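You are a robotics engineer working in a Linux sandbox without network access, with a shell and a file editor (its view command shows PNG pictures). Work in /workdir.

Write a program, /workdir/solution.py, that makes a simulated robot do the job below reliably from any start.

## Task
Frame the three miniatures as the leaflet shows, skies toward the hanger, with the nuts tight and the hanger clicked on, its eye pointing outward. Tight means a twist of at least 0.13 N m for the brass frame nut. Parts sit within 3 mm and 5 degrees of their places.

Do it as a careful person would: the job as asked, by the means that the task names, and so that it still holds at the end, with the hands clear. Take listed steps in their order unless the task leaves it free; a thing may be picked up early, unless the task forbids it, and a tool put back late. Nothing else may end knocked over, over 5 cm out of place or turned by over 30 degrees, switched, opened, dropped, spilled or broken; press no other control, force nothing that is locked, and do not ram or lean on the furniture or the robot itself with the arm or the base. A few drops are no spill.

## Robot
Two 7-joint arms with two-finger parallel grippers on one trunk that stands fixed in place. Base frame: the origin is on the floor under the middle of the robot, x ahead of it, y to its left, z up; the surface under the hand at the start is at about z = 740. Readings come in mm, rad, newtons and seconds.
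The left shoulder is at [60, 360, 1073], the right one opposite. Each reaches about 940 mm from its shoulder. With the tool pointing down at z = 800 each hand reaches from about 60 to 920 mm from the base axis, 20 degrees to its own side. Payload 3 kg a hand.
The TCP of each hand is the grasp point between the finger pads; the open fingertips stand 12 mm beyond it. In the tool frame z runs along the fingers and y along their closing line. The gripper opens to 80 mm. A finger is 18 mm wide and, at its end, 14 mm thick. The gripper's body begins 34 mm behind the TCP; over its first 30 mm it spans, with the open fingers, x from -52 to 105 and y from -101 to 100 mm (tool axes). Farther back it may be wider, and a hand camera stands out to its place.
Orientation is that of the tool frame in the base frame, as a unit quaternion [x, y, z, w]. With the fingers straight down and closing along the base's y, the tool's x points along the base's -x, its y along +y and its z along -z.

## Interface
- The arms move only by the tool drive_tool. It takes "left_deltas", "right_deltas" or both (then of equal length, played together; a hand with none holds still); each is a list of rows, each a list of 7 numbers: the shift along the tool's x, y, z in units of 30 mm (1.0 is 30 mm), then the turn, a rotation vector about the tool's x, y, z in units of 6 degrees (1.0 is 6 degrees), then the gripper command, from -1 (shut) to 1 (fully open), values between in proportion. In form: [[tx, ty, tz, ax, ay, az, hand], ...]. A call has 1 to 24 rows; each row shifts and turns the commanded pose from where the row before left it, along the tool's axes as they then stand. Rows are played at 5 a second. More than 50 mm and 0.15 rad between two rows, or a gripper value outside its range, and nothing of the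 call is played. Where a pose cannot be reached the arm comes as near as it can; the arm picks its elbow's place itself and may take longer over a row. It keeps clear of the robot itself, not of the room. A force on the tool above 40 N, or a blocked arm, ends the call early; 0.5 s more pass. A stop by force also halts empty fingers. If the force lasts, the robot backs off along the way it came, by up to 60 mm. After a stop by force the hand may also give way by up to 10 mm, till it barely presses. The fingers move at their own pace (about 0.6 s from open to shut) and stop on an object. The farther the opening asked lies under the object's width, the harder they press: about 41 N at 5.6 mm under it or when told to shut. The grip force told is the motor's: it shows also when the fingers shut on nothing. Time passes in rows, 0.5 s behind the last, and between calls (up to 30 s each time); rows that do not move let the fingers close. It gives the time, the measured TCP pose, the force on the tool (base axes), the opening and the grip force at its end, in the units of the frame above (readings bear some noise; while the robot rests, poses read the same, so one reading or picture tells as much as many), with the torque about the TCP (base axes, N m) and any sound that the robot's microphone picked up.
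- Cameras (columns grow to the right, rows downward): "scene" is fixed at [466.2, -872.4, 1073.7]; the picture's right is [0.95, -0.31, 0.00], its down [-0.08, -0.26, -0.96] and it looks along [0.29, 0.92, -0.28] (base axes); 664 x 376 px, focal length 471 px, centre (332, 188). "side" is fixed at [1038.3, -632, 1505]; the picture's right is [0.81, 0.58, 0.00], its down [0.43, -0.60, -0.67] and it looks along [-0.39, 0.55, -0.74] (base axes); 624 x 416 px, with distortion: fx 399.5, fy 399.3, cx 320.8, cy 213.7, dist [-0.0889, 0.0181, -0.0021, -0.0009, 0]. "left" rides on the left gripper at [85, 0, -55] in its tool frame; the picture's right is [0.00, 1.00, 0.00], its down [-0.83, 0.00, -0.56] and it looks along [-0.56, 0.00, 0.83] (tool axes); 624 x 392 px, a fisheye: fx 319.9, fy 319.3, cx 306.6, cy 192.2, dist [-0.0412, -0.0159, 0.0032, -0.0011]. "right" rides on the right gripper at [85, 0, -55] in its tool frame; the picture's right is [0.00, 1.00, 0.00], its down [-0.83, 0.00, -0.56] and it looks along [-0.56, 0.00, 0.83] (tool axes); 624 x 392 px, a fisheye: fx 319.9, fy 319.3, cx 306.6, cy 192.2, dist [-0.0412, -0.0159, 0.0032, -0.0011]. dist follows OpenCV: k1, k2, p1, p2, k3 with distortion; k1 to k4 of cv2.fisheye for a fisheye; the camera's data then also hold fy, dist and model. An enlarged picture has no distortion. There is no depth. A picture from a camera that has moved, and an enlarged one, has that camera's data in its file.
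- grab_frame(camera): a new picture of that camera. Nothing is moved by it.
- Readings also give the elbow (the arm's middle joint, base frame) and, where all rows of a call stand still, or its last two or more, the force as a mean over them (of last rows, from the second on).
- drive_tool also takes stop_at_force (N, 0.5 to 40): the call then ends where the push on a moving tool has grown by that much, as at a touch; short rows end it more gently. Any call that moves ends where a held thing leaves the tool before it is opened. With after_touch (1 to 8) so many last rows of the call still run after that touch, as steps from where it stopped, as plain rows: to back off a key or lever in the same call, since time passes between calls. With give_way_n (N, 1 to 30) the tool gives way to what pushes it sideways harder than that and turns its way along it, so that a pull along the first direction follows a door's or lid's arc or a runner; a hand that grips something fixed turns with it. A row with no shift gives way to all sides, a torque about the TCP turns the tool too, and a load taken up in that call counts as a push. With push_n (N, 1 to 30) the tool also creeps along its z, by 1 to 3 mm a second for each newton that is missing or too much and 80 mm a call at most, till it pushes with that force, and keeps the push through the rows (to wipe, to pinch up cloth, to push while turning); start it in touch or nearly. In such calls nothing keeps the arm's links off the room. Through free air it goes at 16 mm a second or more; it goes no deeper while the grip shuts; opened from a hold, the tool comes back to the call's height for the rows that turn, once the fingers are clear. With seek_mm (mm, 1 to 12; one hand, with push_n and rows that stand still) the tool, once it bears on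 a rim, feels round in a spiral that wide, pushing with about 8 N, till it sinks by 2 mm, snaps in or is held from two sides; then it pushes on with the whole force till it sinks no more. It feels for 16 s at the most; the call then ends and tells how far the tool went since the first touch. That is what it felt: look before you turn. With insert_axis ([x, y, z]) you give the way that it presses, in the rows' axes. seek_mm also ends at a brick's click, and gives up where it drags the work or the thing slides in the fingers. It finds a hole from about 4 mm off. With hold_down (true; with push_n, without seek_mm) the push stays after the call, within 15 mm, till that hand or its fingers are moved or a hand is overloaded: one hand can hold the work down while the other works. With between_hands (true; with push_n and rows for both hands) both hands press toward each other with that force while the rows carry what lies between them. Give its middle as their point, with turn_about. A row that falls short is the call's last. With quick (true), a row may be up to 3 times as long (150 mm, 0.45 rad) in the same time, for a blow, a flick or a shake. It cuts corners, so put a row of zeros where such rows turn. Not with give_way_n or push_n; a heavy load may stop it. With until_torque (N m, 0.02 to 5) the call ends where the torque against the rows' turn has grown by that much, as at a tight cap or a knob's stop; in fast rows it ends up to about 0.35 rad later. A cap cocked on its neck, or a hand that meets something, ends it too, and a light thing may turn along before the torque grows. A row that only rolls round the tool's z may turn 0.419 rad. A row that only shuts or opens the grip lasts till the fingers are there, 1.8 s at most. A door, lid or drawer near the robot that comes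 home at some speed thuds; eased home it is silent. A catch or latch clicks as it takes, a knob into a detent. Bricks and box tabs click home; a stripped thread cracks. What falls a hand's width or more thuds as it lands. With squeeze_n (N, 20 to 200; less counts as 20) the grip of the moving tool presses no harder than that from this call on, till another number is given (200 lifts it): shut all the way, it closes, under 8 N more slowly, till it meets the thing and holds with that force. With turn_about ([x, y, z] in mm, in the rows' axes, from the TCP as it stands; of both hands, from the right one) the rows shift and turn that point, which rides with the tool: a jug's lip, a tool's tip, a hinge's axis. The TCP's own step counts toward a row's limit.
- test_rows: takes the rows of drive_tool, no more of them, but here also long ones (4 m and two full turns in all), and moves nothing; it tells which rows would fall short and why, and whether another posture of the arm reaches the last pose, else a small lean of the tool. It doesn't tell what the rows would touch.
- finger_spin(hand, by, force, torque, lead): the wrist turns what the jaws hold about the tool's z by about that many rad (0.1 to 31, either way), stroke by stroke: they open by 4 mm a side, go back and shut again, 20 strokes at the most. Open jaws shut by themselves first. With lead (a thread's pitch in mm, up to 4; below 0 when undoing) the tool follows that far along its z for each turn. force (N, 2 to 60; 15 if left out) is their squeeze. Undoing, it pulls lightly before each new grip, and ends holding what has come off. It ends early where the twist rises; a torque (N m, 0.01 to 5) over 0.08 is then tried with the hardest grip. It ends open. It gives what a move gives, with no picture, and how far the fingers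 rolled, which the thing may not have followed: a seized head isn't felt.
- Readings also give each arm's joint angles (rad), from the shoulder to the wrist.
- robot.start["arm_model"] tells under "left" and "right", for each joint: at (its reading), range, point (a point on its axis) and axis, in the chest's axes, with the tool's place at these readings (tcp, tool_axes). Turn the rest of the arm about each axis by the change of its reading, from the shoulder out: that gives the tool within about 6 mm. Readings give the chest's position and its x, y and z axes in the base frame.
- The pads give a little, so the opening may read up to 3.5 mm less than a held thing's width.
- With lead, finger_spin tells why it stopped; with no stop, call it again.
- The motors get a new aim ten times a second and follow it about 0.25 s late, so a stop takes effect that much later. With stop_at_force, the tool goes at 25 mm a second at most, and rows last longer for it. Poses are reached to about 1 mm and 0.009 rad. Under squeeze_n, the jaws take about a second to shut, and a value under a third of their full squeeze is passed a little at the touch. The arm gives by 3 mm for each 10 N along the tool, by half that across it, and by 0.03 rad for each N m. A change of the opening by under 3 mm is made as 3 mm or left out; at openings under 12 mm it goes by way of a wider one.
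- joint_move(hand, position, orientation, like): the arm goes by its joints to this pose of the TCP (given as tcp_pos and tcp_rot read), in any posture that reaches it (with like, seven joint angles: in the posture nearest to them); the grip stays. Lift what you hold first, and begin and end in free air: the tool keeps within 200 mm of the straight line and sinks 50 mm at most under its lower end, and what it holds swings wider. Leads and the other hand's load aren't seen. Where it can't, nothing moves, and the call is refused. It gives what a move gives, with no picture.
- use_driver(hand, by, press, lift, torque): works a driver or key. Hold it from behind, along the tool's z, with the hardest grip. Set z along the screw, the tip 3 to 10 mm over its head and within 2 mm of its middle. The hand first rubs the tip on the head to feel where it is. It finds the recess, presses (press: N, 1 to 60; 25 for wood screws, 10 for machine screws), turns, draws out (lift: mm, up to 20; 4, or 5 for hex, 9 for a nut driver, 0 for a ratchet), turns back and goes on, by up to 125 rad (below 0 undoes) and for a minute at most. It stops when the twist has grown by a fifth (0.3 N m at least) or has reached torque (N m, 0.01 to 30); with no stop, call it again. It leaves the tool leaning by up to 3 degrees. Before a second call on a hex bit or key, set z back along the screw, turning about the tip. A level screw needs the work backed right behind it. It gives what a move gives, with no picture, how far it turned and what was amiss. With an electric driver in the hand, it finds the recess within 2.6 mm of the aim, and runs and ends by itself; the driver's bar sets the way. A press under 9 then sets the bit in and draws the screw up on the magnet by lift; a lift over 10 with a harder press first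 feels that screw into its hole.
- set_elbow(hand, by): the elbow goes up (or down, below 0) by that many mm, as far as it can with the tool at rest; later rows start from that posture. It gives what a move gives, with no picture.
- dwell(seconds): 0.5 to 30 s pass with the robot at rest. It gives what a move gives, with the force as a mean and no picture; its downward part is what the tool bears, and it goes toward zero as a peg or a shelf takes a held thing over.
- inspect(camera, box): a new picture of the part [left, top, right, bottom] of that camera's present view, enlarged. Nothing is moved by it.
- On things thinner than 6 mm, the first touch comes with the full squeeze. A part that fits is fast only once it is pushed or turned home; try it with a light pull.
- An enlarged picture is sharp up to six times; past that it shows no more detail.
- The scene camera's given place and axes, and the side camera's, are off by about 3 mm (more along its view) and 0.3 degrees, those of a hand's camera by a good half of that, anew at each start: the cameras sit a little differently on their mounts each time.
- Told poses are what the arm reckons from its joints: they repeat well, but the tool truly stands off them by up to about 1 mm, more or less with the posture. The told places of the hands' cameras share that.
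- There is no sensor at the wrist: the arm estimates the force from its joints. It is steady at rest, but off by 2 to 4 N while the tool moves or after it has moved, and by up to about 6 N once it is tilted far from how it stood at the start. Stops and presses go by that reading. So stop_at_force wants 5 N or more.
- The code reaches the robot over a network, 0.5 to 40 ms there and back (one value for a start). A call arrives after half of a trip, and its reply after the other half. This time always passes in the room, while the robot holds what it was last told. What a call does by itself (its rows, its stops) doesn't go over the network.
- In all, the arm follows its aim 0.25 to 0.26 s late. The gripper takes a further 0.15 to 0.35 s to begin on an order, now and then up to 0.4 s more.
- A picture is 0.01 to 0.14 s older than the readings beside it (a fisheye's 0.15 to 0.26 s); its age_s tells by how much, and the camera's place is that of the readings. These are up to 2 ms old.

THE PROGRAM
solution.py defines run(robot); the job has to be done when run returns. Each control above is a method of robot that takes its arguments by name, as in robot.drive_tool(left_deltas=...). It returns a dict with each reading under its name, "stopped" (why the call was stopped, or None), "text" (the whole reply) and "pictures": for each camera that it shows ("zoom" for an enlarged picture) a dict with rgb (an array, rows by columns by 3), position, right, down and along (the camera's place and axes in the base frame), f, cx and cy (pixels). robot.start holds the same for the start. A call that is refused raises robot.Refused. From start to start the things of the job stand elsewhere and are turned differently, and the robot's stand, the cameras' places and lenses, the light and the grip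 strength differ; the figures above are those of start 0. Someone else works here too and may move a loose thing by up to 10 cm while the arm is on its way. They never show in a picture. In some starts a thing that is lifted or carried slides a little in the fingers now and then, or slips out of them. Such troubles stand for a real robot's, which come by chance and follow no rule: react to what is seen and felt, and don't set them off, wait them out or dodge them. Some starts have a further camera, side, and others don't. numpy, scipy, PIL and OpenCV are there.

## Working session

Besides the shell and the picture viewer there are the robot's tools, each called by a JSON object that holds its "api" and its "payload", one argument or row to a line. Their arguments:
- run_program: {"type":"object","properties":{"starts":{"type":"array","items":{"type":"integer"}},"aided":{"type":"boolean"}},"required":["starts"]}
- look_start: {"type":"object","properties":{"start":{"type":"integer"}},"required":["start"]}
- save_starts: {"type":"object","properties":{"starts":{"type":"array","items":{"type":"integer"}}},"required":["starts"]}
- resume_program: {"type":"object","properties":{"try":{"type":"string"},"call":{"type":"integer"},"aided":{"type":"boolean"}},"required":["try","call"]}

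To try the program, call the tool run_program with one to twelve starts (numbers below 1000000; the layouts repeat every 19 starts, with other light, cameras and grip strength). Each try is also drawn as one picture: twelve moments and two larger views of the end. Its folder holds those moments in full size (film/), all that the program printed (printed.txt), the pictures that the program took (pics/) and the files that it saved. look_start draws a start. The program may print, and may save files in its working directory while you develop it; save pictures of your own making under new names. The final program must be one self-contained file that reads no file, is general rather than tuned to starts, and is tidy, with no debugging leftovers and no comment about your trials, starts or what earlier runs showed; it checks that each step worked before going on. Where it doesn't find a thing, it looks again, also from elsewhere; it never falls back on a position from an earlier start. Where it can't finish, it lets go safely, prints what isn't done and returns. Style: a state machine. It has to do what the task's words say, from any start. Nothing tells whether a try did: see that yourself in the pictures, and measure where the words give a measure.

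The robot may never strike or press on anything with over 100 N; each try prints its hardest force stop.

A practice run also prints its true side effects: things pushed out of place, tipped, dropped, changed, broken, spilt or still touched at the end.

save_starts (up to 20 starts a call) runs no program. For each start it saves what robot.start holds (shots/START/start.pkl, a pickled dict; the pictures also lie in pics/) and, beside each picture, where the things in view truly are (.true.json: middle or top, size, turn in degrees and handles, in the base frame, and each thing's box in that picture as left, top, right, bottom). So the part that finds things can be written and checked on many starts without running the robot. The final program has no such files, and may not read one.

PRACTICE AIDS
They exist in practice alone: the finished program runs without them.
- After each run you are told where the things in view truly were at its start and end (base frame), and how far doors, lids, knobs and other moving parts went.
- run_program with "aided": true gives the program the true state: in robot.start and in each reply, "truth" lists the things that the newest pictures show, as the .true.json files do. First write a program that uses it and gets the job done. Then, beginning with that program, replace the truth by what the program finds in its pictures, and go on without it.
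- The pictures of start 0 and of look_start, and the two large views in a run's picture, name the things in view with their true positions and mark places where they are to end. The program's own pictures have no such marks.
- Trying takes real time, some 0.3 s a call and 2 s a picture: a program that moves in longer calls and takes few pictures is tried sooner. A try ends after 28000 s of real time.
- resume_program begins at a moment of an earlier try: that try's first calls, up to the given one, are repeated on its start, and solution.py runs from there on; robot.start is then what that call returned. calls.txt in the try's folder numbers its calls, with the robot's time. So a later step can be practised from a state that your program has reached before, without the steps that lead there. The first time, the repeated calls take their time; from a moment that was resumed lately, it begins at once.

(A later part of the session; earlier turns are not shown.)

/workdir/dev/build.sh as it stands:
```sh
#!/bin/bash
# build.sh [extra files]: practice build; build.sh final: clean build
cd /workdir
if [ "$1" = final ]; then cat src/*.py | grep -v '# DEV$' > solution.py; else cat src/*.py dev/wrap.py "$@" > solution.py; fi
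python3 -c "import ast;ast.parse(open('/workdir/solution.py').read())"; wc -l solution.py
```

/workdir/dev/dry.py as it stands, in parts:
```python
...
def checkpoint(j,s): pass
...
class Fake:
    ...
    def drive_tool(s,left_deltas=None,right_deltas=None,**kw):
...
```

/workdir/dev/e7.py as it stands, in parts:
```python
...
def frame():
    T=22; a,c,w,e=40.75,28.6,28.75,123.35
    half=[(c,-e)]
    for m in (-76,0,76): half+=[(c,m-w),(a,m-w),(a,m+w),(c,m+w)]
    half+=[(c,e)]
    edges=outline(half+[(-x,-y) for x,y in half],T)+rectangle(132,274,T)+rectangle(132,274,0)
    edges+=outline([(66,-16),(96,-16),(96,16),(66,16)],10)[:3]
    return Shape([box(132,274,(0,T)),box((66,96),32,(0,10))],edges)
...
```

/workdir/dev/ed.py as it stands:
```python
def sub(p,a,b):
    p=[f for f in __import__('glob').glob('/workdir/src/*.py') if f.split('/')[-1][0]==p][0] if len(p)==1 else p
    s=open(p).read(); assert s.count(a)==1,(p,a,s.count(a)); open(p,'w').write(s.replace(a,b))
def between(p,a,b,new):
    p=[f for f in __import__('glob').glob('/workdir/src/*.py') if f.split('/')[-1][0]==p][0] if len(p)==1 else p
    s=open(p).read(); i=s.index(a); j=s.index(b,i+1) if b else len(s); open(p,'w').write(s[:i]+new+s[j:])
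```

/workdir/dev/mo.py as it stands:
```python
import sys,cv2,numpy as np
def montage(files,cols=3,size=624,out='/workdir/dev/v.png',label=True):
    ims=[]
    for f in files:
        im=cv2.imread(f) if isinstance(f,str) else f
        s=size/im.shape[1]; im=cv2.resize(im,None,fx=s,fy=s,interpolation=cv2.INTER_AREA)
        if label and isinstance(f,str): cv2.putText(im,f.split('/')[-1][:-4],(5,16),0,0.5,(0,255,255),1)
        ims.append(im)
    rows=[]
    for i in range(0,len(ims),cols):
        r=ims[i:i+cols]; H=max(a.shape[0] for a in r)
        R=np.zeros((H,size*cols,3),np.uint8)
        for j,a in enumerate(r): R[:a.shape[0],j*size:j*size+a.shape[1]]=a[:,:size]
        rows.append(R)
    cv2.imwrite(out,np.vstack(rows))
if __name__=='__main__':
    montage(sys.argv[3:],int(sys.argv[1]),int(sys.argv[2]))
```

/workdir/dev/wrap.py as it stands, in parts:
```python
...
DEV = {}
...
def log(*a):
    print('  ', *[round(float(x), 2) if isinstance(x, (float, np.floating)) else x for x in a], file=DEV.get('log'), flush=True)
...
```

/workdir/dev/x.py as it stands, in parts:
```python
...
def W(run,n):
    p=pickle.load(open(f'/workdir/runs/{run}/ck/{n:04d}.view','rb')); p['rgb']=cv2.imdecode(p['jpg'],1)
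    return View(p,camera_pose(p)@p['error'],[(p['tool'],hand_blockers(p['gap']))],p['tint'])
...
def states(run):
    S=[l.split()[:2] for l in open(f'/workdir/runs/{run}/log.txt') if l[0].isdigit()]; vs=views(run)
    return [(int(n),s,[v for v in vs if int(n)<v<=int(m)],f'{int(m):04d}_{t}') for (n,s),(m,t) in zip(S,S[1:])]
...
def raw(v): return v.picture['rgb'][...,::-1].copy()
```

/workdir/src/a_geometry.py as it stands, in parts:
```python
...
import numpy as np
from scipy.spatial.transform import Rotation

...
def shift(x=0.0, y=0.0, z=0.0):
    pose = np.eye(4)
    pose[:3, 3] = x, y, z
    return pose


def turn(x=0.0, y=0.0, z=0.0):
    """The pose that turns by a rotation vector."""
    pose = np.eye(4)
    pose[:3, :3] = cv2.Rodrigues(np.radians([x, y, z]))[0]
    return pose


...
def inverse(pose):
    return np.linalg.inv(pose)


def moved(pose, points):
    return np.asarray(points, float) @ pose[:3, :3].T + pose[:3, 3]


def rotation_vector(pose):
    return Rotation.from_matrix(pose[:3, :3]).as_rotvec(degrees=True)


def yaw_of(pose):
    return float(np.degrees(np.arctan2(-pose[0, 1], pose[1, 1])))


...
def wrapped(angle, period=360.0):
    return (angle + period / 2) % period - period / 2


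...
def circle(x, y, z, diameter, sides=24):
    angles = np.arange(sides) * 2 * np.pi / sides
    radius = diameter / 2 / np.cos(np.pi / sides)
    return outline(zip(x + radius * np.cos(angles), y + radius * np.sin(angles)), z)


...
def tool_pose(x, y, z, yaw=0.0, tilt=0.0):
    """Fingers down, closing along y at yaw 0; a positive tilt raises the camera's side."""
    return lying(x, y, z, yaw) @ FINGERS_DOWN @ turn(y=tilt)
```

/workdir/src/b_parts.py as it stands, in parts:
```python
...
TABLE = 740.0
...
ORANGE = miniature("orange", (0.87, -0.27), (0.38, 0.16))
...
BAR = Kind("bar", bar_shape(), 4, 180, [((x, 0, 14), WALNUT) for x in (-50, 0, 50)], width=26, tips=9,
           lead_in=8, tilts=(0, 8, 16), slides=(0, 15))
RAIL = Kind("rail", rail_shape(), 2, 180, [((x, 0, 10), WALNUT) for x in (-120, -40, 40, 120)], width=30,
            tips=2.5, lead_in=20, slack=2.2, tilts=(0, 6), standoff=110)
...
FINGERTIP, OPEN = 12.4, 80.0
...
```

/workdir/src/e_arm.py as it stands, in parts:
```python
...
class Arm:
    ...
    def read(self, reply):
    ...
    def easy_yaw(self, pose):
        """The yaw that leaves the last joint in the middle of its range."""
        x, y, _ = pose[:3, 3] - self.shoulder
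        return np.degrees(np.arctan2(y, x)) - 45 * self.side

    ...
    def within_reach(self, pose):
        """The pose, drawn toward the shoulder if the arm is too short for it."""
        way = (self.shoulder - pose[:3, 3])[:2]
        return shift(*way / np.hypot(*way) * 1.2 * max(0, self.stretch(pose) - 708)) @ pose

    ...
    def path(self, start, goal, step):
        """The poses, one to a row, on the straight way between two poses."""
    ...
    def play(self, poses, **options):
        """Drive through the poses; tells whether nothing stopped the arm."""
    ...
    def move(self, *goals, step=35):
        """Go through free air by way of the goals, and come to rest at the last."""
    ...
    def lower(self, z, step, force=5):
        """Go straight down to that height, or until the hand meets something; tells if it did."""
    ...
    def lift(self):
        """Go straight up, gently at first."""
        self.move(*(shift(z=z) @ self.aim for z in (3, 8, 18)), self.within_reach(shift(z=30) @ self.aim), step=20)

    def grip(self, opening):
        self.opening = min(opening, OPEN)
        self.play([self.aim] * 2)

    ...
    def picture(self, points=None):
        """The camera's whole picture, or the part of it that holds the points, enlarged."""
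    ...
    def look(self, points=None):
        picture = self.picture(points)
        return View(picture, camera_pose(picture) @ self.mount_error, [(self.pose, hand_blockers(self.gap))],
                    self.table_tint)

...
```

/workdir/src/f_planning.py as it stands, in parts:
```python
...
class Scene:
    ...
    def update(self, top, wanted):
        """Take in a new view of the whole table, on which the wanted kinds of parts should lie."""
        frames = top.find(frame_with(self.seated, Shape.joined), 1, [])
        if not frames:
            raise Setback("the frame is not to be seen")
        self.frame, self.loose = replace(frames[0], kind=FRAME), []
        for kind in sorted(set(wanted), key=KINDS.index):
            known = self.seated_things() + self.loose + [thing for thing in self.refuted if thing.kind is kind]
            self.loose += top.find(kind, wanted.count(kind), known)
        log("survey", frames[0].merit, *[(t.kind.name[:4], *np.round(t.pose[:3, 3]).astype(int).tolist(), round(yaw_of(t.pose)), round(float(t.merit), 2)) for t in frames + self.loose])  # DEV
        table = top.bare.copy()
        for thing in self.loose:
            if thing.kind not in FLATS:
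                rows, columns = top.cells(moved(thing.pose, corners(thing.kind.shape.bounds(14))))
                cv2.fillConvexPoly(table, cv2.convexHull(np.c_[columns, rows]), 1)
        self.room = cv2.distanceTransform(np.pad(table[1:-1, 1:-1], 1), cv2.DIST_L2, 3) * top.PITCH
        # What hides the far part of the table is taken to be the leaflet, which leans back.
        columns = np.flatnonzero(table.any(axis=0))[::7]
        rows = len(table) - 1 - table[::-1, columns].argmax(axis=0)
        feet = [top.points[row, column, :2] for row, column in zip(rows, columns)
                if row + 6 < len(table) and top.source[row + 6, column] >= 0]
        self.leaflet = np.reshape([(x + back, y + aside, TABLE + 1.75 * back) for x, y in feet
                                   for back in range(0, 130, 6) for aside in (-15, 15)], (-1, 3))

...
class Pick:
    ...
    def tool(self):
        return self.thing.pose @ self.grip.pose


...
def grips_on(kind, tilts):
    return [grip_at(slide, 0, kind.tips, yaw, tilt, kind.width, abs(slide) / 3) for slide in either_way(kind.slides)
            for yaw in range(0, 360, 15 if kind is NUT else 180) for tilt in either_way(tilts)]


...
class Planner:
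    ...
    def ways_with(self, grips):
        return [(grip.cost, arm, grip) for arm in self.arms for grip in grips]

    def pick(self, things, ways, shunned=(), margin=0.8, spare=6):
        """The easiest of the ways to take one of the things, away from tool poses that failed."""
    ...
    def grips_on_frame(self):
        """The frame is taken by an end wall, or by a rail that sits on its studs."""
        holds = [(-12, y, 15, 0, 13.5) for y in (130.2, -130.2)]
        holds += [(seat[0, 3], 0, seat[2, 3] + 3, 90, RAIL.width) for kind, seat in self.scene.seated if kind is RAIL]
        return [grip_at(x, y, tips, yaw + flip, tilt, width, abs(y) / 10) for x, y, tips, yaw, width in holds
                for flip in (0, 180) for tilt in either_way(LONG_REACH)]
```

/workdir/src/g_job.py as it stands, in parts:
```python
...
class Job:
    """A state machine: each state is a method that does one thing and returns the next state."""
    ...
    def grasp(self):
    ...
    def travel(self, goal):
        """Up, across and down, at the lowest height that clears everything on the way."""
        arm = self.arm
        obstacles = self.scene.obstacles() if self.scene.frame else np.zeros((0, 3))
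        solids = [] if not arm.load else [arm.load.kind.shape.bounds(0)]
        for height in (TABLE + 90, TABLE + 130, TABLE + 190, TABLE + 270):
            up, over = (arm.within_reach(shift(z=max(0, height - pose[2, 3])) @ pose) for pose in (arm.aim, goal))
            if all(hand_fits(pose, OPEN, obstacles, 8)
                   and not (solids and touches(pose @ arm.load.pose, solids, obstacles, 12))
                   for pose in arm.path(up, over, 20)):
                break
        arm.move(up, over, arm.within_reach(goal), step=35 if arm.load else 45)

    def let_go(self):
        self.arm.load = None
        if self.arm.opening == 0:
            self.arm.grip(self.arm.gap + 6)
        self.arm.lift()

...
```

View /workdir/dev/v.png

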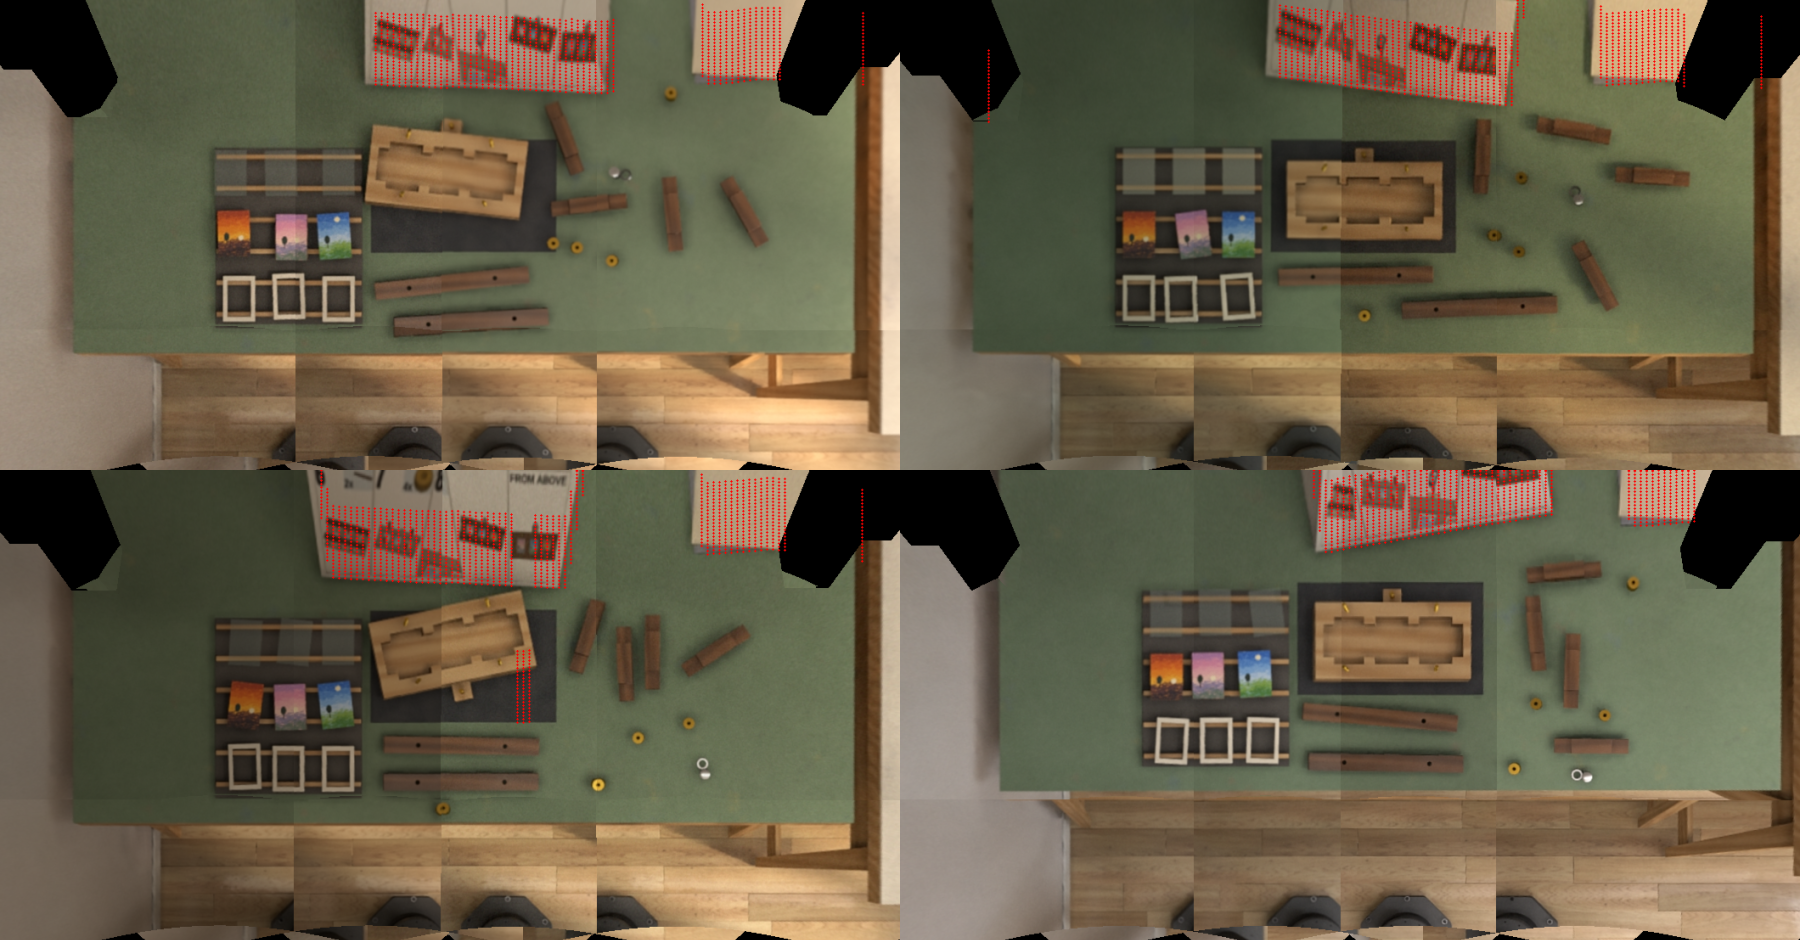

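```bash
cd /workdir && export OMP_NUM_THREADS=1; grep -n "" runs/016_start38/log.txt | sed -n 212,262p | cut -c1-200 | tr -s ' '; python3 - <<'E'
exec(open('dev/x.py').read())
r='016_start38'
L=[(n,st,v) for n,st,v,_ in states(r) if v and st=='look' and n>290][:9]; print(L)
montage([raw(W(r,v[0])) for _,_,v in L[:6]],3,520)
for _,_,v in L[:6]: print([(t['centre'],t['yaw'],t['foot_top_z']) for t in W(r,v[0]).picture['truth'] if 'bar' in t['name'] and t['centre'][1]<-150])
E
```

```text
212: frame 0.97 [0.19 0.49] 741.93 [ 0.03 -1.65] 0.64
213: check pane 0.98 [ 0.6 -0.41 -2.46] [0.22 0.63 0.03] 0.0
214:253 tick_off [8] t=455 real=440
215:253 plan [9] t=455 real=440
216: pick right bar [ 792.15 -253.66 762.37] 5.02 0.0 659.86 0.8
217:253 look [9] t=455 real=441
218: examine bar 0.55 [-5.07 -4.91 5.49] [ 787.52 -259. 746.46] 11.4
219: SETBACK the bar is not where it was seen
220:257 recover [9] t=466 real=489
221:258 survey [9] t=483 real=495
222: survey 0.88 ('fram', 675, 0, 744, 1, 0.88) ('rail', 562, 10, 740, -91, 1.06) ('rail', 713, -194, 741, 175, 0.94) ('bar', 726, -318, 740, 178, 1.05) ('bar', 901, -304, 741, 95, 1.01) ('bar', 591
223:277 plan [9] t=512 real=563
224: pick left bar [571.7 248.39 763.1 ] -90.71 0.0 447.41 0.8
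225:277 look [9] t=512 real=563
226: examine bar 0.63 [ 2.2 -1.34 10.55] [570.34 246.21 752.25] 19.84
227:280 plan [9] t=531 real=633
228: pick left bar [573.06 239.47 772.38] -89.76 19.84 492.06 0.8
229:280 look [9] t=531 real=634
230: examine bar 0.64 [ 4.87 -1.11 -18.55] [566.69 247.42 733.43] 1.36
231:282 plan [9] t=548 real=682
232: pick left bar [567.19 247.36 754.82] -89.93 1.36 449.58 0.8
233:282 look [9] t=548 real=682
234: examine bar 0.68 [-19.46 2.3 20.08] [569.43 266.83 753.5 ] 8.4
235:284 grasp [9] t=564 real=713
236: settle 0 [ 0.39 -0.22 -1.07] 0.02
237: grasp 38 [ 0.19 0.48 -0.67] 
238: SETBACK the fingers did not close on the bar
239:288 recover [9] t=584 real=720
240:290 survey [9] t=587 real=722
241: survey 0.92 ('fram', 675, 0, 743, 0, 0.92) ('rail', 713, -193, 740, 175, 1.12) ('rail', 562, 10, 741, 89, 1.11) ('bar', 726, -318, 740, -2, 1.05) ('bar', 592, -352, 739, 89, 1.03) ('bar', 902, 
242:308 plan [9] t=616 real=777
243: pick left bar [571.9 244.3 765.51] -89.68 0.0 447.92 0.8
244:308 look [9] t=616 real=777
245: examine bar 0.61 [ 6.35 -2.98 1.55] [568.96 237.93 745.67] 20.11
246: SETBACK the bar is not where it was seen
247:310 recover [9] t=633 real=814
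248:311 survey [9] t=650 real=820
249: survey 0.86 ('fram', 675, 0, 743, 0, 0.86) ('rail', 562, 10, 741, -91, 1.09) ('rail', 713, -193, 740, 175, 1.08) ('bar', 726, -318, 741, 178, 1.13) ('bar', 592, -353, 739, 90, 1.08) ('bar', 900
250:329 plan [9] t=679 real=867
251: pick right bar [ 726.05 -318.2 761.91] -1.91 0.0 588.47 0.8
252:329 look [9] t=679 real=867
253: examine bar 0.95 [ 0.09 -0.6 0.03] [ 725.97 -317.59 740.54] 0.57
254:332 grasp [9] t=699 real=877
255: settle 1 [ 0.12 -0.38 0.02] -0.22
256: grasp 38 [-0.18 0.22 -0.18] 
257:338 carry [9] t=708 real=882
258:338 align [9] t=708 real=882
259: held 0.81 [0.34 0.03 0.26] [-0.08 0.28 -0.15]
260: frame 0.99 [0.76 0.32] 742.39 [ 0.15 -1.61] 0.49
261:340 insert [9] t=711 real=887
262: settle 0 [ 0.05 -0.15 0.15] -0.08
[(308, 'look', [310]), (329, 'look', [332]), (346, 'look', [348]), (365, 'look', [369]), (391, 'look', [393]), (415, 'look', [418]), (444, 'look', [446]), (470, 'look', [472]), (496, 'look', [499])]
[([762.0, -261.0, 749.0], -86.0, [740.0, 757.0]), ([901.0, -304.0, 748.0], 5.0, [740.0, 757.0]), ([725.0, -318.0, 748.0], -92.0, [740.0, 757.0]), ([592.0, -352.0, 748.0], 179.0, [740.0, 757.0])]
[([762.0, -261.0, 749.0], -86.0, [740.0, 757.0]), ([901.0, -304.0, 748.0], 5.0, [740.0, 757.0]), ([725.0, -318.0, 748.0], -92.0, [740.0, 757.0]), ([592.0, -352.0, 748.0], 179.0, [740.0, 757.0])]
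[([762.0, -261.0, 749.0], -86.0, [740.0, 757.0]), ([901.0, -304.0, 748.0], 5.0, [740.0, 757.0]), ([592.0, -352.0, 748.0], 179.0, [740.0, 757.0])]
[([762.0, -261.0, 749.0], -86.0, [740.0, 757.0]), ([901.0, -304.0, 748.0], 5.0, [740.0, 757.0])]
[([762.0, -261.0, 749.0], -86.0, [740.0, 757.0]), ([901.0, -304.0, 748.0], 5.0, [740.0, 757.0])]
[([762.0, -261.0, 749.0], -86.0, [740.0, 757.0]), ([901.0, -304.0, 748.0], 5.0, [740.0, 757.0])]
```

View /workdir/dev/v.png

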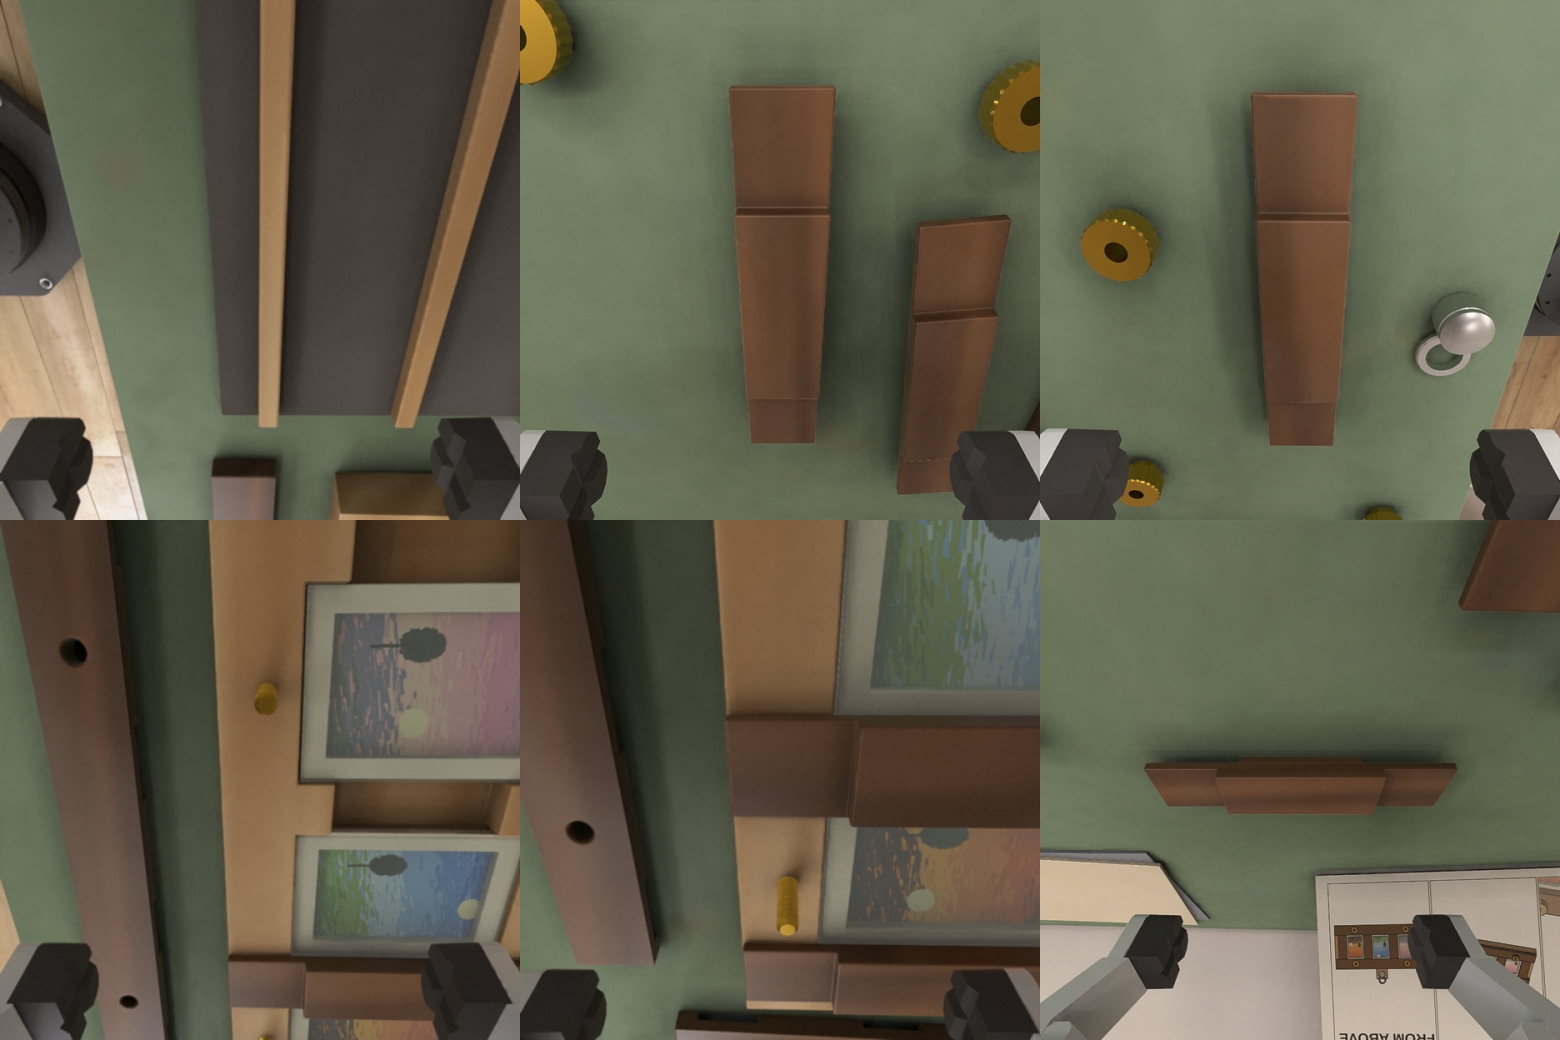

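```bash
cd /workdir && export OMP_NUM_THREADS=1; cp -r src /tmp/src_016; python3 - <<'E'
exec(open('dev/ed.py').read())
sub('f','''        columns = np.flatnonzero(table.any(axis=0))[::7]
        rows = len(table) - 1 - table[::-1, columns].argmax(axis=0)
''','''        columns = np.flatnonzero(table.any(axis=0))[::7]
        rows = grey_closing(len(table) - 1 - table[::-1, columns].argmax(axis=0), 13)
''')
sub('a','from scipy.spatial','from scipy.ndimage import grey_closing\nfrom scipy.spatial')
sub('f','''        holds = [(-12, y, 15, 0, 13.5) for y in (130.2, -130.2)]
''','''        bars = [seat[1, 3] for kind, seat in self.scene.seated if kind is BAR]
        holds = [(-12, y, 15, 0, 13.5) for y in (130.2, -130.2) if all(abs(y - bar) > 30 for bar in bars)]
''')
sub('g','for height in (TABLE + 90, TABLE + 130, TABLE + 190, TABLE + 270):','for height in TABLE + np.array([45, 70, 90, 130, 190, 270]):')
sub('g','step=35 if arm.load else 45','step=28 if arm.load else 45')
E
cat > dev/e10.py <<'E'
_plan = Job.plan
def plan(self):
    if 'rng' not in DEV:
        seed = int(abs(self.robot.start['left_tcp_pos'][0] * 10 + self.robot.start['right_tcp_pos'][1] * 1000))
        DEV['rng'] = np.random.default_rng(seed); DEV['k'] = int(DEV['rng'].choice([0, 1, 4, 6, 7, 7, 10]))
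        log('k', DEV['k'])
    return self.drops if len(self.scene.seated) >= DEV['k'] else _plan(self)
def tr(kind): return [(t['centre'], t['yaw'], t['foot_top_z']) for t in DEV['truth'] if kind.name.split()[0] in t['name']]
def drops(self):
    rng = DEV['rng']; steps = self.steps
    order = [0, 1] + list(rng.permutation(np.arange(2, len(steps)))[:7])
    if len(steps) - 1 not in order: order[-1] = len(steps) - 1
    # press-drag test
    try:
        t = min((t for t in self.scene.loose if t.kind is (RAIL if DEV['k'] else ORANGE)), key=lambda t: t.pose[0, 3])
        self.pick = self.planner.pick([t], self.planner.ways_with(grips_on(t.kind, (0,)))); self.look(); arm = self.arm; b = tr(t.kind)
        arm.grip(max(0, t.kind.width - 29)); arm.move(shift(z=18) @ self.pick.tool); arm.lower(self.pick.tool[2, 3], step=1.2); f = arm.force
        arm.play(arm.path(arm.aim, shift(y=-15) @ arm.aim, 2)); g = arm.force; arm.lift(); arm.move(shift(z=80) @ self.pick.tool); arm.look(); log('pressdrag', t.kind.name, f, g, b, tr(t.kind))
        self.scene.loose.remove(t)
    except Exception as e: log('pd failed', repr(e))
    for i in order:
        kind, seat = steps[i]
        try:
            things = [t for t in self.scene.loose if t.kind is kind]
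            self.pick = self.planner.pick(things, self.planner.ways_with(grips_on(kind, kind.tilts)))
            if not self.pick or self.look() != self.grasp: continue
            self.grasp(); arm = self.arm; load = arm.load
            goals = [self.scene.frame.pose @ shift(-seat[0, 3] * (kind is RAIL), 0, 45) @ seat @ turn(z=y) @ inverse(load.pose) for y in range(0, 360, kind.period or 30)]
            goal = arm.within_reach(min(goals, key=arm.effort))
            if abs(wrapped(yaw_of(goal) - arm.easy_yaw(goal))) > 145 or goal[1, 3] * arm.side < -250: goal = shift(*(goal - arm.aim)[:3, 3] * .8) @ arm.aim
            up = arm.within_reach(shift(z=max(0, 815 - arm.aim[2, 3])) @ arm.aim)
            poses = arm.path(arm.aim, up, 28) + arm.path(up, goal, 28); poses += poses[-1:] * 2
            while len(poses) > 20: arm.play(poses[:8]); poses = poses[8:]
            j = len(poses) - 1 - int(rng.integers(0, min(len(poses), 11)))
            rows = []; poses = (poses + poses[-1:] * 3)[:j + 4]
            for n, pose in enumerate(poses):
                step, arm.aim = inverse(arm.aim) @ pose, pose
                rows.append(np.r_[step[:3, 3] / 30, rotation_vector(step) / 6, -1 if n < j else 2 * (load.gap + 5) / OPEN - 1].tolist())
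            arm.load = None; arm.opening = load.gap + 5
            arm.read(self.robot.drive_tool(**{f'{arm.name}_deltas': rows})); arm.aim = arm.pose
            place = arm.pose @ load.pose; arm.lift(); arm.opening = OPEN; ns = []
            for yaw in (45, -15):
                P = shift(*place[:2, 3], TABLE + 190)
                self.travel(tool_pose(*P[:3, 3], arm.easy_yaw(P) + yaw * arm.side) @ shift(30))
                arm.look(moved(shift(*place[:2, 3], TABLE + 15), [a for a, _ in circle(0, 0, 0, 260)])); ns.append(self.robot.n)
            log('DROP', repr((kind.name, ns, place.round(3).tolist())))
        except (Setback, self.robot.Refused) as e:
            log('failed', kind.name, e); self.let_go()
    checkpoint(self, self.finish)
    return None
Job.plan, Job.drops = plan, drops
E
dev/build.sh dev/e10.py && python3 -c "import solution"
```

```text
1557 solution.py
```

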